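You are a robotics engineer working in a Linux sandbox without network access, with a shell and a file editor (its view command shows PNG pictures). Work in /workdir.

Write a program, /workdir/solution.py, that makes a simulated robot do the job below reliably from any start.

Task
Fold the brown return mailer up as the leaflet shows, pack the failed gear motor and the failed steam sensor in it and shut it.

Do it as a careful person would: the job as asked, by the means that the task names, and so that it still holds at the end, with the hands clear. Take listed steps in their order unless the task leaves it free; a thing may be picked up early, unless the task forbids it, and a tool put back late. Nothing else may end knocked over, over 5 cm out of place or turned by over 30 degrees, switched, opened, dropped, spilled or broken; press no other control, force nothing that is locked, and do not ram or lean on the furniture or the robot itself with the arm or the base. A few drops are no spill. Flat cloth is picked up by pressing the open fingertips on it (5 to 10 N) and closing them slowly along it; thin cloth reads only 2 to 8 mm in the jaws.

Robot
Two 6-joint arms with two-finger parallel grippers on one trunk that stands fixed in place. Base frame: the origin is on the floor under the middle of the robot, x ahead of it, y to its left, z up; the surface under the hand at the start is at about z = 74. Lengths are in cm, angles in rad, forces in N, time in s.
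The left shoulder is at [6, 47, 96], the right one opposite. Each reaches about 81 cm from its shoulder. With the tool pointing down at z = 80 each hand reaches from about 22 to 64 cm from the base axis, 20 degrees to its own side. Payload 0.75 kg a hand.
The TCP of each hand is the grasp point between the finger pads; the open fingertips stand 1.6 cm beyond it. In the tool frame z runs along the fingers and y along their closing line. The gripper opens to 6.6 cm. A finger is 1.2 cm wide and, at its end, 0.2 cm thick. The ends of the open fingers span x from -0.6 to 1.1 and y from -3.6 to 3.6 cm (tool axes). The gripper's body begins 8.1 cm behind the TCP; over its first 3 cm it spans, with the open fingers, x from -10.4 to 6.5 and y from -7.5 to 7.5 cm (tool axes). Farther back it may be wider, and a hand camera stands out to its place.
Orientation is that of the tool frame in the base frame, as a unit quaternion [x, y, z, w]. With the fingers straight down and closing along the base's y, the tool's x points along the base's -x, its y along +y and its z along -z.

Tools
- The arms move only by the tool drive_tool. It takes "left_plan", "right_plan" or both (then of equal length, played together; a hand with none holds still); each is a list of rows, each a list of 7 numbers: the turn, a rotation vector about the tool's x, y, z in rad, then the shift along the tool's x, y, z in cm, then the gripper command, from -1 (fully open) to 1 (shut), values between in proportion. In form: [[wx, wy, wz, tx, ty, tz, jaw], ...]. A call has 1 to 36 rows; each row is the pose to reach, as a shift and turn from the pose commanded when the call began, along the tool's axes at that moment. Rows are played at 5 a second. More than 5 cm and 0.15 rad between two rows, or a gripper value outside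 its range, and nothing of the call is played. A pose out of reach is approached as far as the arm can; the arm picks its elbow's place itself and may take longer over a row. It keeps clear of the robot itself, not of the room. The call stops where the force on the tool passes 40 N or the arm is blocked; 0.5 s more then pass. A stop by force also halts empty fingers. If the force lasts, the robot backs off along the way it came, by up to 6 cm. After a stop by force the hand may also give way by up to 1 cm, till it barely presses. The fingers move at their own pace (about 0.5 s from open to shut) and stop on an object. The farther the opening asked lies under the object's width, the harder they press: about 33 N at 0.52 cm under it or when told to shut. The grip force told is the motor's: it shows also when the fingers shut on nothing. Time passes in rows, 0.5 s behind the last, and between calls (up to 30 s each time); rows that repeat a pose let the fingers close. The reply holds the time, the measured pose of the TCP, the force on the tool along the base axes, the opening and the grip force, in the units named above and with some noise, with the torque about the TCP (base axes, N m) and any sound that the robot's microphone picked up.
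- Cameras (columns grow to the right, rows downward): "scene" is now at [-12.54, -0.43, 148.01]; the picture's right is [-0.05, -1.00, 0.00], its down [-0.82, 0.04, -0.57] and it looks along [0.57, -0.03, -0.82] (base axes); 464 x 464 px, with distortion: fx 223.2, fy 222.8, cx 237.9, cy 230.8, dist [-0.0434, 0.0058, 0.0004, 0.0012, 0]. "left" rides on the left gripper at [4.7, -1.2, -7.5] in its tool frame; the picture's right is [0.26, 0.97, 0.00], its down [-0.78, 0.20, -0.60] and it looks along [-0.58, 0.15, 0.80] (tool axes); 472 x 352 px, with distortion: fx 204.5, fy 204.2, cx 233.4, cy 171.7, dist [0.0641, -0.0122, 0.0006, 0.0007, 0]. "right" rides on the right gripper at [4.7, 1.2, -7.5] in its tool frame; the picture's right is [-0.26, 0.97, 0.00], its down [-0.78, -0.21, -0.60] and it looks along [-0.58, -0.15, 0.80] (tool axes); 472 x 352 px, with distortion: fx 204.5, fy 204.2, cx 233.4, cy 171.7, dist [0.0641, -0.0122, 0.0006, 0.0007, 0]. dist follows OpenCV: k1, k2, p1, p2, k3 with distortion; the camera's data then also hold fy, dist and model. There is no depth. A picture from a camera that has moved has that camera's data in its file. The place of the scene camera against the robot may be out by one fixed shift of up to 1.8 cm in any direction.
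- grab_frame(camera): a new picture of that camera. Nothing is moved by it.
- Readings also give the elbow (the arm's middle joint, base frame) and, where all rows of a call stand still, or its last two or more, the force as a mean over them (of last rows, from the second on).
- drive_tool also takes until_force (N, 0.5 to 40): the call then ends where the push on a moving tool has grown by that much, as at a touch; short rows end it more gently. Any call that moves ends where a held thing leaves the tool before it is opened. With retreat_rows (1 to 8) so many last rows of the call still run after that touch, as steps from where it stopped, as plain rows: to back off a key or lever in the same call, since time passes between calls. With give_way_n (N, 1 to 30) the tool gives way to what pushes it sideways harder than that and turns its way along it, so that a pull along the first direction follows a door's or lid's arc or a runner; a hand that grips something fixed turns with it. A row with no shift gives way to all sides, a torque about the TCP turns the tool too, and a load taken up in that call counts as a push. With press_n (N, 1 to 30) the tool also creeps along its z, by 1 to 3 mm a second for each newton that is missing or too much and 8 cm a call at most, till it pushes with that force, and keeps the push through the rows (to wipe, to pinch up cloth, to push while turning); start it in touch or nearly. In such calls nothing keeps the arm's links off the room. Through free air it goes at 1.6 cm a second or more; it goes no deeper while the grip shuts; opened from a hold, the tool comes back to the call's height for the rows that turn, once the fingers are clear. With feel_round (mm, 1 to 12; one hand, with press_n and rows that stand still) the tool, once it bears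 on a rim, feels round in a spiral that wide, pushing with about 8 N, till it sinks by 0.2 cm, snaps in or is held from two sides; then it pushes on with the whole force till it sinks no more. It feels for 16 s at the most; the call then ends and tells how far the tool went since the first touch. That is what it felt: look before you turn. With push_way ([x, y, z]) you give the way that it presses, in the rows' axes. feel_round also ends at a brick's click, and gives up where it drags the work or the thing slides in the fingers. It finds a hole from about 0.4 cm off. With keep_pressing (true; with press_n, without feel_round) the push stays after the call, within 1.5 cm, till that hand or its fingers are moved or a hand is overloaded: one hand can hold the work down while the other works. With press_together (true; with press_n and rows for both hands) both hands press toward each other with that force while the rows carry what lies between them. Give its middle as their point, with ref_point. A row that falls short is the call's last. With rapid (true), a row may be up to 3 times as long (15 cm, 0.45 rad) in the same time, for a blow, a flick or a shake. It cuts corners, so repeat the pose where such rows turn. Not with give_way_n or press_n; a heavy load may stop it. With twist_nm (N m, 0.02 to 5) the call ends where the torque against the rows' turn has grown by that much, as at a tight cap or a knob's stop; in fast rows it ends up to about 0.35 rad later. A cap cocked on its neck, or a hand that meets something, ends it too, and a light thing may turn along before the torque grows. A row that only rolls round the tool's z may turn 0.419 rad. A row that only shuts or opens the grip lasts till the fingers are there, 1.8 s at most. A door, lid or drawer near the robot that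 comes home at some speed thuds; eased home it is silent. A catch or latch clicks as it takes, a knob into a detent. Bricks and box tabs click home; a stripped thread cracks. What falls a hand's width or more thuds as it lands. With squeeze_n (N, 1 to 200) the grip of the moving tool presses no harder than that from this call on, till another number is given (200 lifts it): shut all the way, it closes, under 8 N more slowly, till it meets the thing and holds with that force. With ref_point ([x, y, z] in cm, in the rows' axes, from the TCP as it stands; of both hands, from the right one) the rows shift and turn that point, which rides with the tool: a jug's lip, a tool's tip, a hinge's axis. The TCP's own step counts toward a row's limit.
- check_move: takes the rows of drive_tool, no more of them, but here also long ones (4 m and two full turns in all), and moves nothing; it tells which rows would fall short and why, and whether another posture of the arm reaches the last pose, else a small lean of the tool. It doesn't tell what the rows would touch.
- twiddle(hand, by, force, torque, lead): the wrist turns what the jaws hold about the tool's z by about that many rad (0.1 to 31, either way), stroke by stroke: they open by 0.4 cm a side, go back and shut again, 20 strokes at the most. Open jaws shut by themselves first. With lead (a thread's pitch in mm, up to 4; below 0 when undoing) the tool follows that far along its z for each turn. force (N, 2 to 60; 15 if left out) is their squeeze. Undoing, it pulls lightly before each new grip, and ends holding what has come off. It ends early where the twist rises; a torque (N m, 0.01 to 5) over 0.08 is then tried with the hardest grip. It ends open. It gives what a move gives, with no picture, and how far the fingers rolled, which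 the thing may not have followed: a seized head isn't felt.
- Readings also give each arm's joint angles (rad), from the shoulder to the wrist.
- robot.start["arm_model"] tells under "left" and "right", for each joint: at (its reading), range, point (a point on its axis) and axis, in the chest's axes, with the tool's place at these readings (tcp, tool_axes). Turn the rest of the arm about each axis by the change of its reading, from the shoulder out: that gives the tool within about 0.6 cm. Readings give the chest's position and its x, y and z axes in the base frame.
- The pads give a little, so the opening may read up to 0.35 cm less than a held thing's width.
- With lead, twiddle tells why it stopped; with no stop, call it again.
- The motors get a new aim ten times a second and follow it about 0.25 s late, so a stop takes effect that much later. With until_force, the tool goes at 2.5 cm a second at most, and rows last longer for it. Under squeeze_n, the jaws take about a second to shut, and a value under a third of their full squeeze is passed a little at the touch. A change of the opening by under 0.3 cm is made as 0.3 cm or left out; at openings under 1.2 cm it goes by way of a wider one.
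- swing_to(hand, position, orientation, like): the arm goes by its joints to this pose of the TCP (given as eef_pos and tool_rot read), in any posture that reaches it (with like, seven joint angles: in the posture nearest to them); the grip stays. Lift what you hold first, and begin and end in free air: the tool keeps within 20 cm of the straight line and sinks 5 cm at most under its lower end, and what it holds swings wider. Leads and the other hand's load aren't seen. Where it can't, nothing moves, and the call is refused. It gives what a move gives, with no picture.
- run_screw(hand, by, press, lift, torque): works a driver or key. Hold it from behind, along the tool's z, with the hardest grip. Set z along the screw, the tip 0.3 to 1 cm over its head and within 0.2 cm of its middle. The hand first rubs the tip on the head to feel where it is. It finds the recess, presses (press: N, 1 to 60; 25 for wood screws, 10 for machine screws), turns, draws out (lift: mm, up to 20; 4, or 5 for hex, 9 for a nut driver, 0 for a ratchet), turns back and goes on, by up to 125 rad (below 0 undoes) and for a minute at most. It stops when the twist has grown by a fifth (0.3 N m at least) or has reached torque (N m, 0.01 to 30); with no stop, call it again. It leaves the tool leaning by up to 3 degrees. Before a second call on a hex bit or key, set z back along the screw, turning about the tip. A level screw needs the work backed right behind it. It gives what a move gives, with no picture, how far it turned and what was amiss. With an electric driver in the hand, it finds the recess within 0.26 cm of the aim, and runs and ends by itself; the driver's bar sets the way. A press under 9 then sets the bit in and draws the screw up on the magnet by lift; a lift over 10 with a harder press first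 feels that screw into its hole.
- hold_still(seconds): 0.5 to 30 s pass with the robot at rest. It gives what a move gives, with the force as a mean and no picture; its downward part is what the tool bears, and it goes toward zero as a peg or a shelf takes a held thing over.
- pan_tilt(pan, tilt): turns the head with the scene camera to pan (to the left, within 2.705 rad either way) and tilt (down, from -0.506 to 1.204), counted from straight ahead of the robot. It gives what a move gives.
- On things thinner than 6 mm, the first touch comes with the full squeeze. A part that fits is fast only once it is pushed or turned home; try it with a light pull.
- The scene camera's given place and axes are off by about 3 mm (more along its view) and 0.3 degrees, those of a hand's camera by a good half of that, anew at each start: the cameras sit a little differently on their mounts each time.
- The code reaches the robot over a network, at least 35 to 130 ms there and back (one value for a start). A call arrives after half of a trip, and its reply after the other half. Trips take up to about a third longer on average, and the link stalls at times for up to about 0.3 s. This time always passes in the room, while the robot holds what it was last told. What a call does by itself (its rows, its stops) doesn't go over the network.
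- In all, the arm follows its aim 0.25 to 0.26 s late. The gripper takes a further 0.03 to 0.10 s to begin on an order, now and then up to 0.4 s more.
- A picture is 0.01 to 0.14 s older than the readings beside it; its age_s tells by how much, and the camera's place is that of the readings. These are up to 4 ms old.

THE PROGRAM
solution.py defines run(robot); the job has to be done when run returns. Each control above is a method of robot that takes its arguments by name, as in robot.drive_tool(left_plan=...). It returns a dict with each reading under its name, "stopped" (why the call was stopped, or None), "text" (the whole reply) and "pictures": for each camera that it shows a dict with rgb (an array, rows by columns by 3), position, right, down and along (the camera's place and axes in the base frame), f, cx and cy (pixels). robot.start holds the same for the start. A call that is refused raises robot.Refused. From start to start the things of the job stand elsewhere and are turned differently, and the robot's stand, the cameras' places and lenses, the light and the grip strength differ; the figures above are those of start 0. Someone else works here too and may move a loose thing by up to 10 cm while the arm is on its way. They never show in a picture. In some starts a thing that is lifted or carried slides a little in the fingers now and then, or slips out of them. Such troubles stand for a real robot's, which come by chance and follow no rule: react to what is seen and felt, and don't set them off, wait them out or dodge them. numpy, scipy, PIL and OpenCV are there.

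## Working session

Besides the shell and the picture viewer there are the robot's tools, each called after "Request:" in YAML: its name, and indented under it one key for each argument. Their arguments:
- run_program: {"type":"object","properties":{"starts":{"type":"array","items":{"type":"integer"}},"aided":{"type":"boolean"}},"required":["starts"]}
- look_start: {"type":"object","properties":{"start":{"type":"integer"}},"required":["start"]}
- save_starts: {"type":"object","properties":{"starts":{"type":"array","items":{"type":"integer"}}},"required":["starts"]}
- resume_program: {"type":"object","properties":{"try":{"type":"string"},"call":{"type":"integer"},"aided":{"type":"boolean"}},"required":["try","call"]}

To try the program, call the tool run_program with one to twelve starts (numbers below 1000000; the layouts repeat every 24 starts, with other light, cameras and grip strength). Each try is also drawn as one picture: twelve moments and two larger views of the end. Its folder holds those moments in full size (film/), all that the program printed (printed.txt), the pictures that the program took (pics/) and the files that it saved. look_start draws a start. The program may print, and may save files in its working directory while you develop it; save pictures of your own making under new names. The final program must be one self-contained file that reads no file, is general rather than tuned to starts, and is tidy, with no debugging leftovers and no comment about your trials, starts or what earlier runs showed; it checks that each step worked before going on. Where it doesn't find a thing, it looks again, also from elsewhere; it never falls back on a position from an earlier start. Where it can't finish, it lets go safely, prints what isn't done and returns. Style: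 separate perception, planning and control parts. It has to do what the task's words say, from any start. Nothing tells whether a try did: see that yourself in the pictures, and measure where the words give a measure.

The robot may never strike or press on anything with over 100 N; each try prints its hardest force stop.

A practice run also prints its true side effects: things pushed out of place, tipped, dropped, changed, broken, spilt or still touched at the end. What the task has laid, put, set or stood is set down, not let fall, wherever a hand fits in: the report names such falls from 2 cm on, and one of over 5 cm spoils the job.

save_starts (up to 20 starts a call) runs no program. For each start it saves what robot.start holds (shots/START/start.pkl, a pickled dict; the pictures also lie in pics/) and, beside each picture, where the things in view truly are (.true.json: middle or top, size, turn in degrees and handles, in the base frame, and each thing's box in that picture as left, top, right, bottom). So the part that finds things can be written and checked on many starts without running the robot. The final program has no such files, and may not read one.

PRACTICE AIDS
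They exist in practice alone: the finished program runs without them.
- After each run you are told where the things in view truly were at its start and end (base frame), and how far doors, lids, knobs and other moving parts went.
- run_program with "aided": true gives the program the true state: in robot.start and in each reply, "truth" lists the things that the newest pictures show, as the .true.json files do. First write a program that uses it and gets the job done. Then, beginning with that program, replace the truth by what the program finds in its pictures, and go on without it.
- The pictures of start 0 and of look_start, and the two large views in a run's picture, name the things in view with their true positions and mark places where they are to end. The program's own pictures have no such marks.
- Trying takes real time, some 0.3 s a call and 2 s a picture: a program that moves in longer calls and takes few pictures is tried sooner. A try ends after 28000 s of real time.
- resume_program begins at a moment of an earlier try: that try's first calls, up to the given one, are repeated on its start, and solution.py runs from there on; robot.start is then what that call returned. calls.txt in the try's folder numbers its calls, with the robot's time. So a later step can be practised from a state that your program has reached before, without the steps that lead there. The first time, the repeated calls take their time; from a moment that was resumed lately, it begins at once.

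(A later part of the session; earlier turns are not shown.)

```bash
cd /workdir; cat dev/ops.py
```

```text
from hx import *
import hx
def sind(a): return np.sin(np.radians(a))
def cosd(a): return np.cos(np.radians(a))
def lift_edge(b,h,at,out,aim,pitch=88,angle=25,N=16,sq=9,step=0.23):
    """inner tip at `at` (x,y), outer finger toward `out`"""
    IN=tuple(-np.array(out));sg=np.sign(out[0]*sind(aim)+out[1]*cosd(aim))
    z0=0.32+0.95*max(0,cosd(pitch))
    def G(tilt,z=z0,w=6.6,cmd=None):
        g=S((*at,z),(aim,pitch,0,sg*tilt),w,IN);return replace(g,opening=w if cmd is None else cmd)
    def sh(t): T=b.st(h);b.show(t+f' in{T.tip(b[h],IN)} out{T.tip(b[h],out)} w{b[h].width} t{b.last["time"]}')
    for attempt in range(3):
        S=b.st(h)
        b.reach({h:[G(-2,4),G(-2,z0+0.8)]},tries=2);b.move({h:G(-2,z0+0.05)},step=0.3)
        b.press(h,DN,N,rows=6,keep_pressing=True)
        for i in range(3):
            e=step-(S.tip(b[h],IN)[2]-S.tip(b[h],out)[2])
            if abs(e)<0.03:break
            b.press(h,DN,N,path=[G(0)]+[G(-np.degrees(e/6.6))]*2,keep_pressing=True)
        b.press(h,DN,N,path=[G(0),G(0,cmd=0)],squeeze_n=sq,keep_pressing=True);sh('squeeze')
        w=b[h].width
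        b.press(h,DN,N,path=[G(14*k/4,w=w,cmd=0) for k in range(5)],keep_pressing=True);sh('tilt')
        if hx.DRY or b[h].width>w-0.4:break
        let_go(b,h)
    else: raise Trouble('no lift')
    b.press(h,DN,N,path=[G(14+(angle-14)*k/3,w=w,cmd=0) for k in range(4)],keep_pressing=True);sh('tilt')
    let_go(b,h);sh('let go')
def let_go(b,h,up=3,w=6.6):
    b[h].rebase();p=b[h].pose();z=p.R[:,2];w0=b[h].width;rise=abs(p.R[2,1])*(w-w0)/2
    b.move({h:[replace(p,opening=w).shifted(UP*(0.5+rise)),replace(p,opening=w).shifted(UP*(up+rise)-z)]},step=1.0,squeeze_n=200)
def wall_grip(S,s,th,X=10,r=4.2,beta=55,w=0,back=0):
    return S((X+back*cosd(beta),s*(4.9+(r+back*sind(beta))*cosd(th)),0.15+(r+back*sind(beta))*sind(th)),(0,beta,0,s*(th-90)),w)
def park(b,h):
    return b.st(h)((20,0,16),(20,80,0,0),6.6)
def hold(b,h,at,att,N=17,via=(4,0,8)):
    S=b.st(h);z0=0.32+0.95*cosd(att[1])*abs(cosd(att[2]))
    b.reach({h:[S(vec(*at,z0)+via,att),S((*at,z0+0.8),att)]},tries=1,within=0.3);b.move({h:S((*at,z0+0.05),att)},step=0.3)
    b.press(h,DN,N,rows=6,keep_pressing=True);b.show('hold',h)
def unhold(b,h,by=(6,0,8)):
    S=b.st(h);b[h].rebase();p=b[h].pose();b.move({h:[p.shifted(UP*1.0),p.shifted(S.way(*by))]})


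def HOME(h,x=33.5,y=0,yaw=-90,side=None): return Stance(h,vec(x,y,74),turn(UP,yaw),side)
def front_wall(b,h):
    o=OTHER[h];X=2.8;OUT=(0,-1,0);att=(0,78,0,4);be=78
    lift_edge(b,h,(X,-4.35),OUT,0,angle=30,sq=10);S=b.st(h)
    b.move({h:S((X,-11.4,3),att,6.6,OUT),o:b.st(o)((8,2.4,9),(-10,55,0,0))})
    hold(b,o,(3,2.4),(-10,55,0,0),20)
    b.reach({h:S((X,-11.2,1.0),att,6.6,OUT)},tries=1);b.move({h:S((X,-11.1,0.45),att,6.6,OUT)},step=0.4);b.show('behind',h,finger=OUT)
    b.press(h,S.way(0,1,0),3.5,rows=7);b.show('in',h,finger=OUT)
    for i in range(6):
        z=S.tip(b[h],OUT)[2]
        if z>3.9 or (hx.DRY and i>2):break
        b.press(h,S.way(0,1,0),3.5,rows=8,shift=UP*min(2.2,4.9-z));b.show('up',h,finger=OUT)
    S=b.st(h);G=lambda th,w=0,back=0,r=3.8:wall_grip(S,-1,th,X,r,be,w,back);f=S.way(0,1,0)
    b.move({h:[S((X,-6.2,4.2),(0,be,0,0),2.5,OUT).pushing(f),G(85,1.0),G(85,0)]},step=0.5);b.show('pinch',h)
    b.reach({h:G(85)},tries=0)
    unhold(b,o);b.move({o:park(b,o)});b.show('alone',h)
    S=HOME(h);b.reach({h:G(85)},tries=1);b.show('home',h);th=85
    for a in(115,130,140):
        b.move({h:[G(x).pushing(DN*5) for x in np.linspace(th,a,int(a-th)//4+1)[1:]]});th=a;b.show(f'fold {a}',h)
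    b.wait(3);b.pic('scene');b.show('held',h)
    b.move({h:[G(x) for x in np.arange(138,80,-4)]});b.show('back',h)
    b.move({h:[G(82,3),G(82,3,5)]},step=1.5);b.show('free',h)
    b.move({h:S((12,0,12),(45,85,0,0),6.6)});b.pic('scene');b.show('free',h)
def ear_grip(S,th,e,p,a,s,w=0,off=0.0,back=0):
    """rear pad (or the middle, w=0) on the back ear: a beyond its crease, s up the wall, fingers p from the ear's length"""
    up=vec(0,cosd(th),sind(th));n=vec(0,-sind(th),cosd(th));X=vec(1,0,0)
    out=cosd(e)*X+sind(e)*n;m=cosd(e)*n-sind(e)*X
    tip=vec(8,4.9,0.15)+a*out+s*up+(w/2-off)*m;z=-(cosd(p)*out+sind(p)*up);tip=tip-back*z
    z=S.way(*z);y=S.way(*-m)*(1 if S.hand==LEFT else -1);R=np.c_[np.cross(y,z),y,z]
    return Goal(S.origin+S.way(*tip)-TIP_AHEAD*z,R,w)
def back_wall(b,h,stage=0):
    o=OTHER[h];S=b.st(h)
    if stage<1:
        b.move({h:S((14,4,18),(45,85,0,0),6.6)})
        b.swing(h,wall_grip(S,1,105,6.8,4.6,38,3,12),True);b.show('swung',h)
        hold(b,o,(0.3,-0.4),(20,66,-65,0),20,via=(1,0,10));S=b.st(h)
    P=[(0,40,0,.3,4.6,6.6),(10,38,0,0,4.6,6.6),(20,34,4,-.4,4.6,6),(35,27,10,-.8,4.5,5),(50,16,18,-1,4.4,4),(65,5,32,-1.2,4.2,3)]
    G=[ear_grip(S,*p) for p in P]
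    b.move({h:[ear_grip(S,60,10,38,4,5,3,back=6).shifted(UP*3),ear_grip(S,30,30,20,4,4,5,back=3).shifted(UP*4),G[0].shifted(S.way(5.5,-1,4))]})
    b.reach({h:G[0].shifted(S.way(5,-1,1))},tries=1);b.show('ready',h,finger=LO)
    b.move({h:G[0].shifted(S.way(4.8,-1,0.15))},step=0.4);b.show('down',h,finger=LO)
    b.move({h:G[0].shifted(S.way(2,-0.3,0.1))},step=0.6);b.show('under',h,finger=LO)
    b.move({h:G[0].shifted(S.way(0,0,0.1)).pushing(S.way(-1.5,0,0))},step=0.6);b.show('under',h,finger=LO)
    for p,g in zip(P[1:],G[1:]):
        b.move({h:g.pushing(S.way(-2,-sind(p[0])*3,cosd(p[0])*3))},step=1);b.show(f'sweep {p[0]}',h,finger=(0,1,-1))
    W=lambda th,w=0,back=0:ear_grip(S,th,0,40,-1.2,4.2,w,back=back)
    b.move({h:[W(65,1.0).pushing(S.way(0,-2,1)),W(65).pushing(S.way(0,-2,1))]},step=0.5);b.show('pinch',h);b.pic('scene')
    unhold(b,o,(3,-1,3));b.move({o:park(b,o)});b.show('alone',h);th=65
    for a in(90,115,130,138):
        b.move({h:[W(x).pushing(DN*(5 if x>85 else 2)) for x in np.linspace(th,a,int(a-th)//4+1)[1:]]});th=a;b.show(f'fold {a}',h)
    b.wait(3);b.pic('scene');b.show('held',h)
    b.move({h:[W(x) for x in np.arange(136,80,-4)]});b.show('back',h)
    b.move({h:[W(82,3),W(82,3,7)]},step=1.5);b.pic('scene');b.show('free',h)
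def span(S,upper,lower,Y,roll,bank=0):
    """tips at two (X,z) points of the cross-section"""
    d=vec(*lower)-vec(*upper);pitch=np.degrees(np.arctan2(d[0],-d[1]));m=(vec(*lower)+vec(*upper))/2
    return S((m[0],Y,m[1]),(0,pitch,roll,bank),np.linalg.norm(d))
def ear_pt(sg,th,e,a,s,d):
    up=vec(0,sg*cosd(th),sind(th));n=vec(0,-sg*sind(th),cosd(th));X=vec(1,0,0)
    return vec(8,sg*4.9,0.15)+a*(cosd(e)*X+sind(e)*n)+s*up-d*(cosd(e)*n-sind(e)*X)
def grip_front(b,h,X=2.2,be=53,r=3.9):
    S=b.st(h);th=b.ang('F') if not hx.DRY else 78
    G=lambda th,w=0,back=0:wall_grip(S,-1,th,X,r,be,w,back)
    sh=S.way(0,-r*(cosd(th)-cosd(88)),0)
    b.reach({h:[G(88,3.5,10).shifted(sh),G(88,3.5,3.5).shifted(sh)]},tries=1,within=0.3);b.reach({h:G(88,3.5).shifted(sh)},tries=1,within=0.2);b.move({h:[G(88).shifted(sh)]*2});b.show('grip',h)
    S=HOME(h,35);b.move({h:b[h].goal.shifted(UP*0.6)});b.reach({h:G(88).shifted(UP*0.6)},tries=1,within=0.2);b.move({h:G(88)});b.show('home',h)
    b.mem['grip']=G(88)
def bear(b,h,N=10):
    b.press(h,DN,N,rows=6,keep_pressing=True);b.show('bear',h)
def release_front(b,h):
    b[h].rebase();b.reach({h:b[h].pose().shifted(UP*0.1)},tries=0);p=replace(b[h].pose(),opening=3.5);S=b.st(h)
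    b.move({h:[p,p,p.shifted(S.way(1.5,0,5)),park(b,h)]});b.show('released',h)
def ears(b,h):
    S=b.st(h);att=(0,40,-90,0)
    for sg,th in((1,77),(-1,88)):
        G=lambda e,d=0.7,a=3.2:S(ear_pt(sg,th,e,a,2.8,d),att)
        b.move({h:[S((16,sg*7,8),att)]});b.reach({h:[G(0,1.6,6.5),G(0,1.6)]},tries=1,within=0.3);b.show('ear',h)
        for a0,a1 in((0,90),(90,125),(125,138)):
            b.move({h:[G(e).pushing((1+e/70)*unit(G(e+1).p-G(e).p)) for e in np.linspace(a0,a1,(a1-a0)//10+1)[1:]]},step=0.7);b.show(f'ear {a1}',h)
        b.move({h:[G(120),G(100),G(80,1,3.5),G(80,4,3.5).shifted(UP*2)]},step=1.5);b.show('off',h)
    b.move({h:S((16,0,8),att)});b.pic('scene');b.show('ears',h)
def ear(b,h,sg,e0=0):
    S=b.st(h);att=(0,40,-90,0)
    th=(lambda e:88) if sg<0 else (lambda e:np.interp(e,(90,150),(77,64)))
    G=lambda e,d=0.7,a=3.2:S(ear_pt(sg,th(e),e,a,2.2,d),att)
    b.move({h:G(e0,1.6,3.2).shifted(S.way(5,0,3))});b.reach({h:G(e0,1.6)},tries=1,within=0.3);b.show('ear',h)
    for a0,a1 in((e0,120),(120,145 if sg>0 else 138)):
        b.move({h:[G(e).pushing((1+e/70)*unit(G(e+1).p-G(e).p)) for e in np.linspace(a0,a1,(a1-a0)//10+1)[1:]]},step=0.7);b.show(f'ear {a1}',h)
    b.move({h:[G(120),G(100),G(80,1,3.5),G(80,4,3.5).shifted(UP*2)]},step=1.5);b.show('off',h)
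def straighten(b,h):
    S=b.st(h);att=(-22,20,-90,0);G=lambda x,y,z:S((x,y,z),att)
    b.move({h:[G(18,12,10),G(13,14.5,9.5),G(6,12.5,9)]});b.show('behind',h)
    b.move({h:G(6,3.6,9.5).pushing(S.way(0,-2,0))},step=1);b.show('pushed',h)
    b.move({h:[G(6,9.5,9.3)]},step=0.5);b.move({h:[G(13,12.5,9.5),G(18,10,10)]});b.show('straight',h)
def raise_side(b,h):
    o=OTHER[h];S=b.st(h);Y=-1;att=(0,40,-90,0);G=lambda x,z,y=Y:S((x,y,z),att)
    b.move({h:G(23,5)});b[o].rebase();g=b.mem['grip'];b.reach({o:g.shifted(UP*3)},tries=1);b.show('lifted',o)
    b.reach({h:G(21.5,1.0)},tries=1);b.move({h:[G(21,0.6),G(19.0,0.6)]},step=0.5);b.show('under',h);b.pic('scene',h)
    b.move({h:G(18.7,1.5),o:g},step=0.5);b.show('down',h);bear(b,o)
    for x,z in((17.4,4.5),(15,7.3),(11.8,9.0),(8.3,9.3)):
        b.move({h:G(x,z)},step=1);b.show(f'up {x}',h)
def roll(b,h,first=0):
    S=b.st(h);Y=-1;f=S.way(-2,0,0)
    for u,l,bank in[((6.3,9.0),(10.3,4.3),0),((4.4,8.0),(8.5,3.1),0),((3.8,6.2),(8.5,3),0),((3.9,4.6),(8.5,3),4),((4.7,3.2),(8.5,2.8),8),((6.1,2.3),(8.5,2.2),8)][first:]:
        b.move({h:span(S,u,l,Y,-90,bank).pushing(f)},step=0.5);b.show(f'roll {u}',h,finger=(-1,0,0))
    b.pic('scene');g=span(S,(7.3,1.9),(8.5,1.9),Y,-90,8)
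    b.move({h:[replace(g,opening=1.6).pushing(DN*3)]*2});b.show('near',h)
    b.move({h:[replace(g,opening=0).pushing(DN*3)]*3});b.show('click',h)
    b.move({h:[replace(g,opening=0).pushing(DN*15)]*3});b.show('down',h)
    b.move({h:[replace(g,opening=0)]*2+[replace(g,opening=3)]*3});b.show('open',h)
    b.move({h:[span(S,(6,4.5),(9.2,4),Y,-90,4),span(S,(6.3,7.2),(9.5,5.6),Y,-90),S((18,-1,12),(0,65,-90,0),3)]});b.pic('scene');b.show('free',h)
def grip_lid(b,h,X=5.8,be=30,r=7.3,to=93):
    S=b.st(h);th=b.ang('B')
    G=lambda th,w=0,back=0:wall_grip(S,1,th,X,r,be,w,back)
    b.reach({h:[G(th,3.5,13),G(th,3.5,7.5)]},tries=1,within=0.3);b.reach({h:G(th,3.5)},tries=1,within=0.2);b.move({h:[G(th)]*2});b.show('grip',h)
    b.move({h:[G(x) for x in np.linspace(th,to,7)[1:]]});b.reach({h:G(to)},tries=1);b.show('upright',h)
    b.mem['grip']=G(to);b.mem['assume']={'back':90}
def raise_side(b,h,Y=-1):
    o=OTHER[h];S=b.st(h);att=(0,40,-90,0);G=lambda x,z,y=Y:S((x,y,z),att)
    b.move({h:G(23,5)});b[o].rebase();g=b.mem['grip'];b.reach({o:g.shifted(UP*3)},tries=1);b.show('lifted',o)
    b.reach({h:G(21.5,1.0)},tries=1);b.move({h:[G(21,0.6),G(19.0,0.6)]},step=0.5);b.show('under',h);b.pic('scene',h)
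    b.move({h:G(18.7,1.5),o:g},step=0.5);b.show('down',o);bear(b,o)
    for x,z in((17.4,4.5),(15,7.3),(11.8,9.0),(8.3,9.3)):
        b.move({h:G(x,z)},step=1);b.show(f'up {x}',h)
def go(b,paths,**k):
    for i in range(3):
        if not b.move(paths,**k):return
def roll(b,h,Y=-0.8,first=0):
    S=b.st(h);f=S.way(-2,0,0)
    for u,l,bank in[((6.3,9.0),(10.3,4.3),0),((4.4,8.0),(8.5,3.2),0),((3.8,6.2),(8.5,3.2),4),((3.9,4.8),(8.5,3.3),14),((4.8,3.7),(8.5,3.3),24),((6.1,3.3),(8.5,3.3),26),((7.1,3.3),(8.5,3.3),26)][first:]:
        go(b,{h:span(S,u,l,Y,-90,bank).pushing(f)},step=0.5);b.show(f'roll {u}',h,finger=(-1,0,0))
    g=replace(span(S,(7.5,3.3),(8.5,3.3),Y,-90,26),opening=0)
    go(b,{h:[g]*3});b.show('click',h);b.pic('scene')
    go(b,{h:[replace(g,opening=3)]*3});b.show('open',h)
def ear(b,h,sg,e0=0,th=88,to=140):
    S=b.st(h);att=(0,40,-90,0)
    G=lambda e,d=0.7,a=3.2:S(ear_pt(sg,th,e,a,2.2,d),att)
    b.move({h:G(e0,1.6,3.2).shifted(S.way(5,0,3))});b.reach({h:G(e0,1.6)},tries=1,within=0.3);b.show('ear',h)
    for a0,a1 in((e0,120),(120,to)):
        b.move({h:[G(e).pushing((1+e/70)*unit(G(e+1).p-G(e).p)) for e in np.linspace(a0,a1,(a1-a0)//10+1)[1:]]},step=0.7);b.show(f'ear {a1}',h)
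    b.move({h:[G(120),G(100),G(80,1,3.5),G(80,4,3.5).shifted(UP*2)]},step=1.5);b.show('off',h)
def lid_pose(S,B,lean=0,w=0,back=0,X=5.6,be=30,up=0.9):
    th=B-lean;r=up+back*sind(be)
    return S((X+back*cosd(be),4.9+5.78*cosd(B)+r*cosd(th),0.15+5.78*sind(B)+r*sind(th)),(0,be,0,th-90),w)
def grip_lid(b,h,to=80):
    S=b.st(h);th=b.ang('B');G=lambda th,w=0,back=0:lid_pose(S,th,0,w,back)
    b.reach({h:[G(th,3.5,13),G(th,3.5,7.5)]},tries=1,within=0.3);b.reach({h:G(th,3.5)},tries=1,within=0.2);b.move({h:[G(th)]*2});b.show('grip',h)
    b.move({h:[G(x) for x in np.linspace(th,to,4)[1:]]});b.reach({h:G(to)},tries=1);b.show('upright',h)
    b.mem['grip']=G(to)
def span3(S,U,Lw,aim):
    """upper and lower fingertip, fingers pointing along aim"""
    U,Lw=vec(*U),vec(*Lw);c=unit(Lw-U);hz=vec(-cosd(aim),sind(aim),0)
    p=np.arctan2(-(hz@c),-c[2]);z=S.way(*(hz*np.cos(p)-UP*np.sin(p)));y=S.way(*c)
    y*=np.sign(y@S.orientation(0,45,-90)[:,1]);R=np.c_[np.cross(y,z),y,z]
    return Goal(S.origin+S.way(*(U+Lw)/2)-TIP_AHEAD*z,R,np.linalg.norm(Lw-U))
def raise_side(b,h,Y=-1):
    o=OTHER[h];S=b.st(h);att=(0,40,-90,0);G=lambda x,z,y=Y:S((x,y,z),att)
    b.move({h:G(23,5)});b[o].rebase();g=b.mem['grip'];b.reach({o:g.shifted(UP*2)},tries=1);b.show('lifted',o)
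    b.reach({h:G(21.5,1.0)},tries=1);b.move({h:[G(21,0.6),G(19.0,0.6)]},step=0.5);b.show('under',h)
    b.move({h:G(18.5,1.5),o:g},step=0.5);b.move({o:g.pushing(DN*7)});b.show('down',o)
    b.move({h:[G(x,z) for x,z in((17.2,4.5),(14.8,7.2),(11.8,8.8),(8.5,9.2))]},step=1);b.show(f'up',h)
def square_back(b,o):
    S=b.st(o);f=DN*8
    b.move({o:[lid_pose(S,B,l).pushing(f+S.way(0,-k,0)) for B,l,k in((84,3,1),(92,10,2),(102,20,4))]},step=0.5);b.show('at stop',o)
    t=S.tip(b[o]);S2=Stance(o,S.origin+S.way(0,t[1]-(4.9+5.78*cosd(96)+0.9*cosd(82)),0),S.axes)
    b.move({o:lid_pose(S2,89,12).pushing(f+S.way(0,-1,0))},step=0.3);b.show('square',o)
    b.mem['assume']={'back':90,'lid':-12}
def corner(b,h):
    S=b.st(h);f=S.way(-2,0,0);fy=S.way(-1.5,2.5,0);u=(-1,0,1)
    P=[((7.0,-2.6,9.0),(10.5,-3.6,4.6),5,f),((6.6,-3.2,8.8),(9.3,-7.0,4.3),20,f),((6.3,-3.0,8.6),(7.3,-7.0,4.0),22,f),((6.2,-2.2,8.6),(7.3,-5.5,3.9),22,fy),
       ((4.8,-2.2,7.8),(7.3,-5.5,3.4),22,fy),((4.4,-2.6,6.2),(7.3,-5.5,2.8),20,fy),((4.6,-3.0,5.0),(7.3,-5.5,2.3),18,fy+DN*2),
       ((4.6,-3.2,5.0),(9.3,-5.8,2.3),8,f+DN*2),((4.5,-2.6,4.8),(9.2,-3.5,2.5),0,f+DN*2)]
    for U,Lw,a,F in P:
        go(b,{h:span3(S,U,Lw,a).pushing(F)},step=0.5);b.show(f'corner {U} {Lw} lower {S.tip(b[h],(1,-1,-1))}',h,finger=u)
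def roll(b,h,Y=-1.5,first=0):
    S=b.st(h);f=S.way(-2,0,0)
    for u,l,bank in[((4.3,4.3),(8.5,3.0),6),((5.0,3.3),(8.5,3.0),13),((6.1,2.9),(8.5,2.9),16),((7.1,2.8),(8.5,2.8),16)][first:]:
        go(b,{h:span(S,u,l,Y,-90,bank).pushing(f)},step=0.5);b.show(f'roll {u}',h,finger=(-1,0,0))
    g=replace(span(S,(7.5,2.8),(8.5,2.8),Y,-90,16),opening=0)
    go(b,{h:[g]*3});b.show('click',h);b.pic('scene')
    go(b,{h:[replace(g,opening=3)]*3});b.show('open',h)
def ear(b,h,sg,e0=0,th=88,to=142):
    S=b.st(h)
    G=lambda e,d=0.7,a=3.2:S(ear_pt(sg,th,e,a,2.2,d),(np.interp(e,(80,125),(0,18))*(sg>0),40,-90,0))
    b.move({h:G(e0,1.6,3.2).shifted(S.way(5,0,3))});b.reach({h:G(e0,1.6)},tries=1,within=0.3);b.show('ear',h)
    for a0,a1 in((e0,120),(120,to)):
        b.move({h:[G(e).pushing((1+e/70)*unit(G(e+1).p-G(e).p)) for e in np.linspace(a0,a1,(a1-a0)//10+1)[1:]]},step=0.7);b.show(f'ear {a1}',h)
    b.move({h:[G(120),G(100),G(80,1,3.5),G(80,4,3.5).shifted(UP*2)]},step=1.5);b.show('off',h)
def release_lid(b,h):
    b[h].rebase();p=replace(b[h].pose(),opening=2.5);S=b.st(h)
    b.move({h:[p,p,p.shifted(-8*p.R[:,2]),park(b,h)]});b.show('released',h)
def roll(b,h,Y=-1.5,first=0):
    S=b.st(h);f=S.way(-2,0,0)
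    for u,l,bank in[((4.3,4.3),(8.5,3.0),6),((5.0,3.3),(8.5,3.0),13),((6.2,2.9),(8.5,2.9),16)][first:]:
        go(b,{h:span(S,u,l,Y,-90,bank).pushing(f)},step=0.5);b.show(f'roll {u}',h,finger=(-1,0,0))
    g=b[h].goal
    b.press(h,DN,10,rows=5,keep_pressing=True);b.show('bear',h)
    b.press(h,DN,10,path=[g]+[replace(g,opening=w) for w in(1.9,1.5,1.2,0,0,0)],keep_pressing=True);b.show('click',h)
    leave_wall(b,h)
def leave_wall(b,h):
    b[h].rebase();p=replace(b[h].pose(),opening=2.5);S=b.st(h)
    go(b,{h:[p,p]});b.show('open',h);b.move({h:[p.shifted(UP*5),park(b,h)]});b.show('free',h)
# ---- packing and lid
def leave_wall(b,h):
    b[h].rebase();p=replace(b[h].pose(),opening=2.2);S=b.st(h)
    go(b,{h:[p,p]});b.move({h:[p.shifted(-6*p.R[:,2]),park(b,h)]});b.show('free',h)
def release_lid(b,h):
    S=b.st(h);b[h].rebase();t=S.tip(b[h]);b.reach({h:lid_pose(S,88,0,up=1.0)},tries=0);b.show('unloaded',h)
    b[h].rebase();p=replace(b[h].pose(),opening=2.5)
    b.move({h:[p,p,p.shifted(-8*p.R[:,2]+UP*2),park(b,h)]});b.show('released',h)
def pack(b,h,name,X,width):
    t=b.th[name];c=vec(*t['centre'][:2],74);S=b.st(h);att=(90,76,180,0)
    put=lambda z,w=0:S((X,0.2,z),att,w)
    yaw=0 if 'motor' in name else (t['yaw']-b.th['brown return mailer']['yaw']-90+90)%180-90
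    P=Stance(h,c,turn(UP,yaw)@S.axes);take=lambda z,w=6.6:P((0,0,z),att,w)
    b.swing(h,take(14),False);b.show('swung',h)
    b.reach({h:take(4)},tries=1);b.reach({h:take(0.55)},tries=1);b.move({h:[take(0.55,0)]*2});b.show('grip',h)
    b.move({h:[take(9.5,0),put(9.5)]});b.reach({h:put(9)},tries=1);b.reach({h:put(2.0)},tries=1);b.show('in',h)
    b.move({h:put(0.8)},step=0.4);b.show('down',h)
    b.move({h:[put(0.85,width+0.6)]*2});b.move({h:[put(10,width+0.6),S((22,0,14),att,width+0.6)]});b.show('out',h);print(b.th[name])
    b.swing(h,park(b,h),False)
def lid_pt(X,u,n,phi=0,B=88):
    return vec(X,4.9+5.78*cosd(B),0.15+5.78*sind(B))+u*vec(0,-sind(phi),cosd(phi))+n*vec(0,-cosd(phi),-sind(phi))
def wing(b,h,u=3.8,a=3.0):
    S=b.st(h);att=(0,25,0,0);fr=(0,-1,0)
    pt=lambda e,d:lid_pt(7.2+a*cosd(e)+d*sind(e),u,a*sind(e)-d*cosd(e))
    G=lambda e,d=0.3,w=6.6:S(pt(e,d),att,w,fr)
    b.reach({h:[G(0,2.5).shifted(S.way(6,0,3)),G(0,2.0)]},tries=1,within=0.3);b.show('wing',h,finger=fr)
    for a0,a1 in((0,45),(45,90),(90,125)):
        b.move({h:[G(e,np.interp(e,(0,40),(0.9,0.25)),np.interp(e,(90,125),(6.6,4.5))).pushing((0.5+e/35)*unit(G(e+1).p-G(e).p)) for e in np.linspace(a0,a1,5)[1:]]},step=0.7);b.show(f'wing {a1}',h,finger=fr)
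    W=lambda w:S(lid_pt(7.2-a*0.9,u,w/2-0.15),att,w)
    b.move({h:[W(2.4)]*2},step=0.5);b.show('pinch',h)
    b.move({h:[W(1.3)]*2},step=0.5);b.show('pinch',h)
    b.move({h:[replace(W(1.0),opening=0)]*2},squeeze_n=15);b.show('pinch',h)
    b.mem['grip']=replace(W(1.0),opening=0);b.mem['W']=(u,a)
def unwing(b,h):
    b[h].rebase();p=b[h].pose();S=b.st(h);O=lambda w:replace(p,opening=w).shifted(S.way(0,-(w-b[h].width)/2+0.6,0))
    b.move({h:[O(3),O(5).shifted(S.way(1.5,0,0)),O(5.5).shifted(S.way(7,0,2)),park(b,h)]},step=1.5,squeeze_n=200);b.show('unwing',h)
def flap_pt(phi,th,d,off,X=0):
    return lid_pt(X,9.5+d*cosd(th)+off*sind(th),d*sind(th)-off*cosd(th),phi)
def straddle(S,phi,th,d=3.0,bank=0,X=0,gap=0.15):
    f=flap_pt(phi,th,d,0.15,X)
    # the rear tip lies on the lid's back, square to the fingers from the front tip
    c=vec(0,cosd(bank),sind(bank));n=vec(0,-cosd(phi),-sind(phi));w=((f-lid_pt(X,0,-gap,phi))@n)/-(c@n)
    return S(f+c*w/2,(0,60,0,bank),w)
def flap(b,h,d=3.0):
    S=b.st(h);fr=(0,-1,0);att=(0,60,0,-4)
    G=lambda e,off=0.25,w=6.6:S(flap_pt(0,e,d,off),att,w,fr)
    b.reach({h:[G(0,3).shifted(S.way(10,0,6)),G(0,3).shifted(UP*4),G(0,2.5)]},tries=1,within=0.3);b.show('flap',h,finger=fr)
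    for a0,a1 in((0,45),(45,90),(90,125)):
        b.move({h:[G(e,np.interp(e,(0,40),(1.2,0.2)),np.interp(e,(90,125),(6.6,4.2))).pushing((0.5+e/25)*unit(G(e+1).p-G(e).p)) for e in np.linspace(a0,a1,5)[1:]]},step=0.7);b.show(f'flap {a1}',h,finger=fr)
    b.move({h:[straddle(S,0,137,d,-12)]*2},step=0.5);b.show('straddle',h,finger=fr)
def shut(b,h,d=3.0):
    S=b.st(h);fr=(0,-1,0)
    for phi,th in((15,135),(30,132),(45,128),(57,122),(65,116),(72,110)):
        go(b,{h:straddle(S,phi,th,d,min(32,phi-(180-th)/2+10)).pushing(DN*4)},step=0.5);b.show(f'shut {phi}',h,finger=fr)
def wing(b,h,u=5.3,a=3.0):
    S=b.st(h);att=(0,14,0,0);fr=(0,-1,0)
    pt=lambda e,d:lid_pt(7.2+a*cosd(e)+d*sind(e),u,a*sind(e)-d*cosd(e))
    G=lambda e,d=0.3,w=6.6:S(pt(e,d),att,w,fr)
    b.reach({h:[G(0,2.5).shifted(S.way(6,0,3)),G(0,2.0)]},tries=1,within=0.3);b.show('wing',h,finger=fr)
    b.move({h:[G(e,np.interp(e,(0,40),(0.9,0.25)),np.interp(e,(90,125),(6.6,4.5))).pushing((0.5+e/35)*unit(G(e+1).p-G(e).p)) for e in np.linspace(10,125,12)]},step=0.7);b.show(f'wing',h,finger=fr)
    W=lambda w:S(lid_pt(7.2-a*0.9,u,w/2-0.15),att,w)
    b.move({h:[W(2.4),W(1.3)]+[replace(W(0.8),opening=0)]*2},step=0.5);b.show('pinch',h)
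    b.mem['grip']=replace(W(0.8),opening=0);b.mem['W']=(u,a)
def flap(b,h):
    S=b.st(h);fr=(0,-1,0);att=(0,60,0,-4);o=OTHER[h]
    def G(e,off=None):
        d=np.interp(e,(50,125),(3.9,3.2));phi=np.interp(e,(0,15,70,110),(0,6,6,0))
        return S(flap_pt(phi,e,d,np.interp(e,(0,40),(0.7,0.2)) if off is None else off),att,np.interp(e,(90,125),(6.6,4.2)),fr)
    b.reach({h:[G(0,3).shifted(S.way(10,0,6)),G(0,3).shifted(UP*4),G(0,2.0)]},tries=1,within=0.3);b.show('flap',h,finger=fr)
    for a0,a1 in((0,30),(30,60),(60,90),(90,125)):
        E=np.linspace(a0,a1,4)[1:]
        b.move({h:[G(e).pushing((1.5+e/25)*S.way(0,-cosd(e),-sind(e))) for e in E],o:[b.mem['grip'].pushing(DN*8+S.way(0,np.interp(e,(0,20,60,100,125),(0,3,4,0,-3)),0)) for e in E]},step=0.7);b.show(f'flap {a1}',(h,o),finger=fr)
    b.move({h:[straddle(S,0,137,3.2,-12)]*2,o:b.mem['grip'].pushing(DN*4)},step=0.5);b.show('straddle',h,finger=fr)
# ---- second design
def tilted(S,psi,lift=0):
    T=turn(S.axes[:,0],psi);p=S.origin+S.axes@vec(0,-4.9,0)
    return Stance(S.hand,p+T@(S.origin-p)+UP*lift,T@S.axes)
def fork(S,s,th,X,r,be,most):
    bank=min(th-90,most);w=(th-90-bank)*0.1
    tip=vec(X,s*(4.9+r*cosd(th)),0.15+r*sind(th))+min(w,0.15)*vec(0,s*sind(th),-cosd(th))
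    return S(tip,(0,be,0,s*bank),w,(0,s,1))
def front_wall(b,h):
    o=OTHER[h];X=2.8;OUT=(0,-1,0);att=(0,78,0,4);be=78
    lift_edge(b,h,(X,-4.35),OUT,0,angle=30,sq=10);S=b.st(h)
    b.move({h:S((X,-11.4,3),att,6.6,OUT),o:b.st(o)((8,2.4,9),(-10,55,0,0))})
    hold(b,o,(3,2.4),(-10,55,0,0),20)
    b.reach({h:S((X,-11.2,1.0),att,6.6,OUT)},tries=1);b.move({h:S((X,-11.1,0.45),att,6.6,OUT)},step=0.4);b.show('behind',h,finger=OUT)
    b.press(h,S.way(0,1,0),3.5,rows=7);b.show('in',h,finger=OUT)
    for i in range(6):
        z=S.tip(b[h],OUT)[2]
        if z>3.9 or (hx.DRY and i>2):break
        b.press(h,S.way(0,1,0),3.5,rows=8,shift=UP*min(2.2,4.9-z));b.show('up',h,finger=OUT)
    S=b.st(h);G=lambda th,w=0,back=0,r=3.8:wall_grip(S,-1,th,X,r,be,w,back);f=S.way(0,1,0)
    b.move({h:[S((X,-6.2,4.2),(0,be,0,0),2.5,OUT).pushing(f),G(85,1.0),G(85,0)]},step=0.5);b.show('pinch',h)
    b.mem['front']=(S.tip(b[h])[0],S.tip(b[h])[2]-0.15,be)
def front_fold(b,h):
    o=OTHER[h];X,r,be=b.mem['front']
    unhold(b,o);b.move({o:park(b,o)});b.show('alone',h)
    S=HOME(h,34);G=lambda th:wall_grip(S,-1,th,X,r,be)
    b[h].rebase();b.move({h:b[h].goal.shifted(UP*0.8)});b.reach({h:G(65).shifted(UP*0.9)},tries=1,within=0.2);b.show('home',h);th=65
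    for a in(90,115,130,144):
        b.move({h:[G(x).pushing(DN*8) for x in np.linspace(th,a,int(a-th)//4+1)[1:]]});th=a;b.show(f'fold {a}',h)
    b.wait(20);b.show('held',h)
    b.move({h:[G(x).pushing(DN*(x-86)/8) for x in np.linspace(140,86,14)]});b.show('back',h)
def back_wall(b,h):
    o=OTHER[h];X,r,be=b.mem['front'];x=39.5
    F=lambda psi,x=x,lift=0:wall_grip(tilted(HOME(o,x),psi,lift),-1,86,X,r,be)
    W=lambda psi,th,w=0,x=x,X=6.3:wall_grip(tilted(HOME(h,x),psi),1,th,X,5.0,40,w)
    b.move({o:[F(8,34,0.3),F(20,37,0.3),F(31,x,0.3)]});b.reach({o:F(31)},tries=1,within=0.2);b.show('tilted',o)
    b.swing(h,W(24,6,6.6,X=19).shifted(UP*6),True);b.show('swung',h)
    b.reach({h:W(24,4,6.6,X=15)},tries=1,within=0.3);b.pic('scene',h);b.reach({h:W(24,4,6.6)},tries=1,within=0.2);b.show('around',h)
    b.move({h:[W(24,4)]*3});b.show('pinch',h)
    for a,c in((20,14),(13,28),(6,42),(0,56)):
        b.move({h:W(a,c),o:F(a+1).pushing(DN*3)},step=0.7);b.show(f'flatten {a} {c}',(h,o))
    b.move({h:[W(0,th,x=xx).pushing(DN*5) for th,xx in((68,38.5),(80,37.5),(92,36.5))],o:[F(0,xx).pushing(DN*2) for xx in(38.5,37.5,36.5)]},step=0.7);b.show('upright',(h,o))
    b.move({h:W(0,92,x=36.5).pushing(DN*12)})
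    release_front(b,o);b.show('alone',h);S=HOME(h,36.5);th=92
    for a in(115,130,145):
        b.move({h:[fork(S,1,t,6.3,5.0,40,38).pushing(DN*8) for t in np.linspace(th,a,int(a-th)//4+1)[1:]]});th=a;b.show(f'fold {a}',h)
    b.wait(20);b.pic('scene');b.show('held',h)
    b.move({h:[fork(S,1,t,6.3,5.0,40,38).pushing(DN*(t-86)/8) for t in np.linspace(141,86,14)]});b.show('back',h)
    b.mem['grip']=W(0,86,x=36.5)
```

```bash
cd /workdir; cat dev/hx.py dev/model.py dev/clr.py dev/dry.py dev/pre dev/lg dev/lg2 dev/srch.py
```

```text
"""dev harness"""
import sys,os,pickle,glob,copy,builtins,traceback
from ctl import *
import lib
from lib import SH,hand_pts,HAND_BODY0
np.set_printoptions(precision=2,suppress=True,linewidth=200)
_log=open('log.txt','a',buffering=1) if 'runs' in os.getcwd() else None
def print(*a,**k): builtins.print(*a,**k,file=_log)
DRY=False;WATCH=os.environ.get('W');DN=-UP;L,R_=LEFT,RIGHT;LO=(0,0,-1)
CAL={23:([-0.49,-0.26,0.02,1.84,0.11,-1.76],[1.12,0.14,-0.24,-1.98,-0.79,-1.09]),1:([-0.7,-0.71,0.7,3.23,-1.63,-0.77],[2.19,0.47,-0.5,-6.13,-0.12,-0.72]),2:([0.1,-0.3,0.16,1.01,-0.7,2.62],[-0.01,-0.01,0.36,1.49,-1.8,-1.11])}
def key(r): return (round(r['time'],2),tuple(r['left_eef_pos']),tuple(r['right_eef_pos']))
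def find_snap(start,k):
    best=None
    for f in sorted(glob.glob(f'/workdir/tmp/snaps/{start}_*.pkl'),key=os.path.getmtime):
        t=float(f.split('_')[-1][:-4])
        if abs(t-k[0])>1.5: continue
        for kk,v in pickle.load(open(f,'rb')).items():
            d=abs(kk[0]-k[0])*0.3+np.linalg.norm(np.r_[kk[1],kk[2]]-np.r_[k[1],k[2]])
            if best is None or d<=best[0]: best=(d,v,kk)
    print('snap',k,best[2],best[1][1])
    return best[1]
class Dev(Hands):
    def __init__(s,robot,start=23):
        s.robot=robot;s.last=robot.start;s.snaps={};s.th={};s.n=0;s.depth=0;s.shots=[];s.mem={}
        f=f'/workdir/tmp/snaps/{start}_{robot.start["time"]:.2f}.pkl';s.start=start
        if robot.start['time']>0:
            s.arms,s.n,s.th,s.mem=find_snap(start,key(robot.start))
            for a in s.arms.values(): a.read(robot.start)
        else:
            super().__init__(robot)
            if start in CAL:
                for h,o in zip((LEFT,RIGHT),CAL[start]): s[h].offset=np.radians(o);s[h].rebase()
        s.note(robot.start)
    def snap(s):
        if DRY or s.depth: return
        f=f'/workdir/tmp/snaps/{s.start}_{s.last["time"]:.2f}.pkl';d=pickle.load(open(f,'rb')) if os.path.exists(f) else {}
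        d[key(s.last)]=(s.arms,getattr(s,'nlast',s.n),s.th,s.mem);pickle.dump(d,open(f,'wb'))
    def note(s,r):
        s.fresh={}
        for t in r.get('truth') or []: s.fresh[t['name']]=s.th[t['name']]=t
    def call(s,tool,**k):
        r=super().call(tool,**k);s.n+=1;s.note(r)
        if 'left_eef_pos' in r and tool!='grab_frame':s.last=r;s.nlast=s.n
        ex=[l for l in r['text'].split('\n') if l and not l.startswith(('time','left_','right_','chest','head pan','left joints','right joints','taken','stops so far'))]
        if ex:print('  !!',s.n,ex)
        return r
    def _wrap(name):
        def f(s,*a,**k):
            s.snap()
            if DRY and WATCH and not s.depth and name in('move','reach'):s.watch(a[0])
            s.depth+=1
            try:r=getattr(Hands,name)(s,*a,**k)
            finally:s.depth-=1
            s.snap();return r
        return f
    move,reach,press,wait,swing=map(_wrap,('move','reach','press','wait','swing'))
    def angles(s):
        o={}
        for k in SH:
            n='brown return mailer '+k
            if n in s.th: o[k.replace('wall ','').replace(' wall','').replace('lid wing','wing').replace('tuck ','')]=s.th[n]['now']
        return {**o,**s.mem.get('assume',{})}
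    def watch(s,paths,lim=0.3):
        import clr
        A=s.angles()
        for h,p in paths.items():
            S=s.st(h);cur=s[h].goal;worst={}
            for i,g in enumerate([p] if isinstance(p,Goal) else p):
                n=int(np.linalg.norm(g.p-cur.p)/1.5)+1
                for k in range(1,n+1):
                    x=between(cur,g,k/n)
                    for d,nm in clr.gap(x,S,A,('floor',))[:5]+[(clr.hh(x,s[OTHER[h]].goal)-2.5,'HAND'),(clr.plat(x)-1.5,'PLAT'),(clr.low(x)-0.5,'TABLE')]:
                        if d<worst.get(nm,(lim,))[0]:worst[nm]=(d,i+k/n)
                cur=g
            if worst:builtins.print(f'   watch {s.n+1} {h}:',' '.join(f'{nm}:{d:.1f}@{u:.1f}' for nm,(d,u) in worst.items()))
    def pic(s,*cs):
        for c in cs or ('scene',):
            r=s.call('grab_frame',camera=c);s.snap()
    def box(s):
        m=s.th['brown return mailer'];return vec(*m['centre'][:2],74),turn(UP,m['yaw'])
    def st(s,h,side=None): return Stance(h,*s.box(),side)
    def ang(s,k):
        n='brown return mailer '+{v:a for a,v in SH.items()}[k]
        return s.th[n]['now'] if n in s.th else np.nan
    def show(s,tag='',hands=(),keys=None,finger=None):
        m=s.th['brown return mailer'];o=f"[{s.n}] {tag} {m['centre']} {m['yaw']} t{m['tilt']} "
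        o+=' '.join(f"{v}={s.th['brown return mailer '+k]['now']:.0f}"+('' if 'brown return mailer '+k in s.fresh else '?') for k,v in SH.items() if 'brown return mailer '+k in s.th and (v in keys.split() if keys else abs(s.th['brown return mailer '+k]['now'])>1))
        for h in ([hands] if isinstance(hands,str) else hands):
            S=s.st(h);o+=f" | {h[0]} tip{S.tip(s[h],finger)} F{(S.mirror*(S.axes.T@s[h].force)).round(0)} w{s[h].width} g{s.last[h+'_grip_force']:.0f}"
        print(o)
from ctl import *

MID = 0.15


def both_sides(half):
    return [(-x, y) for x, y in half[::-1]] + half


def build_panels():
    """Each panel of the flat blank: its parent, a point on its crease, the crease's direction, its outline."""
    panels = {
        "floor": (None, None, None, both_sides([(8.33, -4.9), (8.33, 4.9)])),
        "front": ("floor", (0, -4.9), (-1, 0), both_sides([(8, -4.9), (8, -10.7)])),
        "back": ("floor", (0, 4.9), (1, 0), both_sides([(8, 4.9), (8, 10.68)])),
        "lid": ("back", (0, 10.68), (1, 0), both_sides([(7.2, 10.68), (7.2, 20.18)])),
        "flap": ("lid", (0, 20.18), (1, 0), both_sides([(6.6, 20.18), (6.6, 23.4), (6.2, 24.5), (5, 25.3)])),
    }
    ear = [(8, 5.4), (12.4, 5.4), (12.4, 8.9), (10, 10.3), (8, 10.5)]
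    wing = [(7.2, 11), (8.3, 11.25), (9.2, 11.8), (10, 12.5), (11, 13.7), (11.85, 15), (11.85, 17.9), (7.2, 19.5)]
    for hand, side in SIDE.items():
        for name, parent, outline in [
                ("front ear", "front", [(x, -y) for x, y in ear]),
                ("back ear", "back", ear),
                ("wing", "lid", wing),
                ("outer", "floor", [(8.33, -5), (14.14, -5), (14.14, 5), (8.33, 5)]),
                ("top", hand + " outer", [(14.14, -4.65), (14.81, -4.65), (14.81, 4.65), (14.14, 4.65)]),
                ("inner", hand + " top", [(14.81, -4.6), (20.35, -4.35), (20.35, 4.35), (14.81, 4.6)])]:
            outline = [(side * x, y) for x, y in outline]
            panels[f"{hand} {name}"] = (parent, (outline[0][0], 0), (0, -side), outline)
    return panels


PANELS = build_panels()


def panel_frames(angles):
    """The motion (turn, shift) that takes each panel from the flat blank to its place at these crease angles."""
    frames = {"floor": (np.eye(3), np.zeros(3))}
    for name, (parent, point, direction, _) in PANELS.items():
        if parent:
            R0, t0 = frames[parent]
            R = R0 @ from_rotvec(vec(*direction, 0) * np.radians(angles.get(name, 0)))
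            frames[name] = (R, t0 + (R0 - R) @ vec(*point, MID))
    return frames
from hx import *
from model import *
import cv2
def _pp():
    o={}
    for n,(_,_,_,ol) in PANELS.items():
        ol=np.array(ol,'f');g=np.array([(x,y) for x in np.arange(ol[:,0].min(),ol[:,0].max(),0.5) for y in np.arange(ol[:,1].min(),ol[:,1].max(),0.5) if cv2.pointPolygonTest(ol,(float(x),float(y)),False)>=0])
        e=np.vstack([np.linspace(a,b,int(np.linalg.norm(b-a)/0.3)+2) for a,b in zip(ol,np.roll(ol,1,0))]);g=np.vstack([g,e]);o[n]=np.c_[g,np.full(len(g),MID)]
    return o
PP=_pp()
BOX=[((-2.3,2.5),(-7.7,7.7),(-10.2,-7.5)),((4,6.5),(-2,2),(-9.3,-7)),((-10.8,-6),(-2.2,2.2),(-14,-9.8)),((-6,2),(-2,2),(-14,-10)),((-2.8,2.8),(-2.8,2.8),(-23,-14))]
def sdf(P,w):
    """P in tool frame -> distances to fingers, body"""
    body=np.min([np.linalg.norm(np.maximum(np.abs(P-np.mean(B,1))-np.diff(B,axis=1)[:,0]/2,0),axis=1)+np.minimum((np.abs(P-np.mean(B,1))-np.diff(B,axis=1)[:,0]/2).max(1),0) for B in map(np.array,BOX)],0)
    d=1.6-P[:,2];y=np.abs(P[:,1])-w/2;dd=np.clip(d,0,6.3)
    f=np.max([-d,d-9.2,(np.abs(P[:,0]-0.2)-0.78-0.35*dd)*0.94,0.07*dd-y,(y-0.2-0.42*dd)*0.92],0)
    return f,body
def gap(g,S,angles,skip=()):
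    fr=panel_frames(angles);out=[]
    for n,P in PP.items():
        if n in skip: continue
        R,t=fr[n];Q=((P@R.T+t)@S.axes.T+S.origin-g.p)@g.R;f,b=sdf(Q,g.opening);out+=[(f.min()-0.15,n+'/f'),(b.min()-0.15,n+'/B')]
    return sorted(out)
def gaps(g,S,angles,lim=1.0,skip=('floor',)): return ' '.join(f'{n}:{d:.1f}' for d,n in gap(g,S,angles,skip) if d<lim)
def pts(g): return g.p+hand_pts(jaw_command(g.opening))@g.R.T
def hh(a,b):
    f,bd=sdf((pts(a)-b.p)@b.R,b.opening);f2,bd2=sdf((pts(b)-a.p)@a.R,a.opening);return round(min(f.min(),bd.min(),f2.min(),bd2.min()),1)
def low(g): P=pts(g);return round(P[HAND_BODY0:,2].min()-74,1)
def plat(g): P=pts(g);return round(np.linalg.norm(np.maximum(P[:,[0,2]]-[17,83],0),axis=1).min(),1)
"""dry.py START [TIME]: kinematic dry run of solution.py (from a snapshot if TIME is given)"""
import sys;sys.path.insert(0,'/workdir/dev')
import os;os.chdir('/workdir/tmp')
from hx import *
import hx,ctl,json,runpy
from scipy.spatial.transform import Rotation as Rot
class Fake:
    class Refused(Exception):pass
    def __init__(s,n,t=None):
        s.start=pickle.load(open(f'/workdir/shots/{n}/start.pkl','rb'));th={}
        for f in glob.glob(f'/workdir/shots/{n}/pics/*.true.json'):
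            for x in json.load(open(f))['things']: th[x['name']]=x
        s.K={h:Kinematics(s.start['arm_model'][h],vec(0,0,96)) for h in SIDE}
        if t:
            d=pickle.load(open(f'/workdir/tmp/snaps/{n}_{t:.2f}.pkl','rb'));k=min(list(d)[::-1],key=lambda x:abs(d[x][1]-int(sys.argv[3])) if len(sys.argv)>3 else 0);arms,_,th,_=d[k];s.start['time']=k[0]
            for h,a in arms.items():
                s.start[h+'_eef_pos']=list(a.read_p);s.start[h+'_tool_rot']=list(Rot.from_matrix(a.read_R).as_quat());s.start[h+'_joint angles']=list(np.insert(a.q,2,0));s.start[h+'_gripper_width']=a.width
        for k in SH: th.setdefault('brown return mailer '+k,{'name':'brown return mailer '+k,'now':0.})
        s.start['truth']=list(th.values());s.r=dict(s.start);s.r['text']='';s.n=0;s.now={};s.k={}
        s.c={h:(np.array(s.r[h+'_eef_pos']),Rot.from_quat(s.r[h+'_tool_rot']).as_matrix()) for h in s.K}
    def check(s,h,p,R,jaw,q,sing=True):
        a=s.dev[h];D,t=a.kin.displacement(q,a.offset);P=(p+hand_pts(jaw)@R.T)@D.T+t;s.now[h]=P;m=[]
        if ((P[:,0]<17.8)&(P[:,2]<84)).any():m.append('platform')
        if P[HAND_BODY0:,2].min()<74.3:m.append('table')
        if OTHER[h] in s.now:
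            d=np.linalg.norm(P[:,None]-s.now[OTHER[h]][None],axis=2).min()
            if d<1.5:m.append(f'hands{d:.0f}')
        if sing and abs(q[4])<0.15:m.append('wrist singular')
        k=(s.dev.n,tuple(m))
        if m and k!=s.k.get(h):builtins.print('   CHECK call',s.dev.n+1,h,m,p,q)
        s.k[h]=k
    def drive_tool(s,**k):
        H=[h for h in s.K if h+'_plan' in k];N=len(k[H[0]+'_plan']);c0=dict(s.c);pr={h:np.zeros(7) for h in H}
        for i in range(N):
            for h in H:
                p0,R0=c0[h];q=np.array(s.r[h+'_joint angles'])[Kinematics.JOINTS];r=np.array(k[h+'_plan'][i]);p=p0+R0@r[3:6];R=R0@from_rotvec(r[:3]);q,e=s.K[h].solve(p,R,q)
                if np.linalg.norm(r[3:6]-pr[h][3:6])>5 or np.linalg.norm(rotvec(from_rotvec(pr[h][:3]).T@from_rotvec(r[:3])))>0.15:builtins.print('ROW TOO LONG',h,s.dev.n+1,i,r-pr[h])
                pr[h]=r;r=r.copy()
                if 'press_n' in k and r[6]>0.99 and s.r[h+'_gripper_width']>5:r[6]=-0.85
                s.check(h,p,R,r[6],q);s.c[h]=(p,R);s.r[h+'_joint angles']=list(np.insert(q,2,0));s.r[h+'_gripper_width']=round((1-r[6])*3.3,2)
        for h in H:
            p,R=s.c[h];q=np.array(s.r[h+'_joint angles'])[Kinematics.JOINTS]
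            if 'press_n' in k: s.dev[h].lag*=0
            else:
                D,t=s.K[h].displacement(q,-s.dev[h].lag);p=D@p+t;R=D@R;s.r[h+'_joint angles']=list(np.insert(q-s.dev[h].lag,2,0))
            s.r[h+'_eef_pos']=list(p);s.r[h+'_tool_rot']=list(Rot.from_matrix(R).as_quat())
        s.r['time']+=0.5+0.2*N
        return dict(s.r)
    def swing_to(s,hand,position,orientation,like):
        h=hand;q0=np.array(s.r[h+'_joint angles'])[Kinematics.JOINTS];q1=np.array(like)[Kinematics.JOINTS];P=[]
        for u in np.linspace(0,1,20):
            q=q0+(q1-q0)*u;p,R,_=s.K[h].chain(q);P.append(p);s.check(h,p,R,1-s.r[h+'_gripper_width']/3.3,np.where(np.arange(6)==4,1,q) if 0 else q,False)
        builtins.print('   swing',h,np.degrees(q0).round(),np.degrees(q1).round(),'box',np.min(P,0).round(),np.max(P,0).round())
        s.r[h+'_joint angles']=list(like);s.r[h+'_eef_pos']=position;s.r[h+'_tool_rot']=orientation;s.c[h]=(np.array(position),Rot.from_quat(orientation).as_matrix());s.r['time']+=3
        return dict(s.r)
    def __getattr__(s,n): return lambda **k: dict(s.r,pictures=s.start['pictures'])
hx.DRY=True
f=Fake(int(sys.argv[1]),float(sys.argv[2]) if len(sys.argv)>2 else None)
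_i=Dev.__init__
def init(s,*a,**k): _i(s,*a,**k);f.dev=s
Dev.__init__=init
runpy.run_path('/workdir/solution.py')['run'](f);print('time',f.r['time'])
#!/bin/bash
# pre RUN CALL : dry run from there
cd /workdir; d=$(ls -d runs/$1_*|head -1); s=${d##*start}
W=${W-1} python dev/dry.py $s $(grep "^$2 " $d/calls.txt | cut -d' ' -f2) $2 2>&1 | grep -v '^\[' | grep -v '^snap'
#!/bin/bash
d=$(ls -d /workdir/runs/* | tail -1); echo $d; cat $d/log.txt
#!/bin/bash
/workdir/dev/lg | sed 's/ l[fb]e=[0-9]*?*//g; s/ r[fb]e=[0-9]*?*//g; s/ [lr][oti]=[0-9]*?*//g'; date
from ik import *
from clr import *
def ear_pt(sg,th,e,a,s,d):
    up=vec(0,sg*cosd(th),sind(th));n=vec(0,-sg*sind(th),cosd(th));X=vec(1,0,0)
    return vec(8,sg*4.9,0.15)+a*(cosd(e)*X+sind(e)*n)+s*up-d*(cosd(e)*n-sind(e)*X)
def ikm(h,goals,flipped=False,q=None):
    """smallest margin (deg) to joint limits / singularity along the goals"""
    try: q=K[h].posture(goals[0],flipped) if q is None else q
    except Trouble: return -99,None
    m=99;Q=[];cur=goals[0]
    for g in goals:
        for k in (1,2,3):
            x=between(cur,g,k/3);q,e=K[h].solve(x.p,x.R,q)
            if e>0.3: return -50,None
            m=min(m,np.degrees(np.minimum(q-K[h].range[:,0],K[h].range[:,1]-q).min()),abs(np.degrees(q[4]))-5)
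        cur=g;Q.append(np.degrees(q).round())
    return m,Q
```

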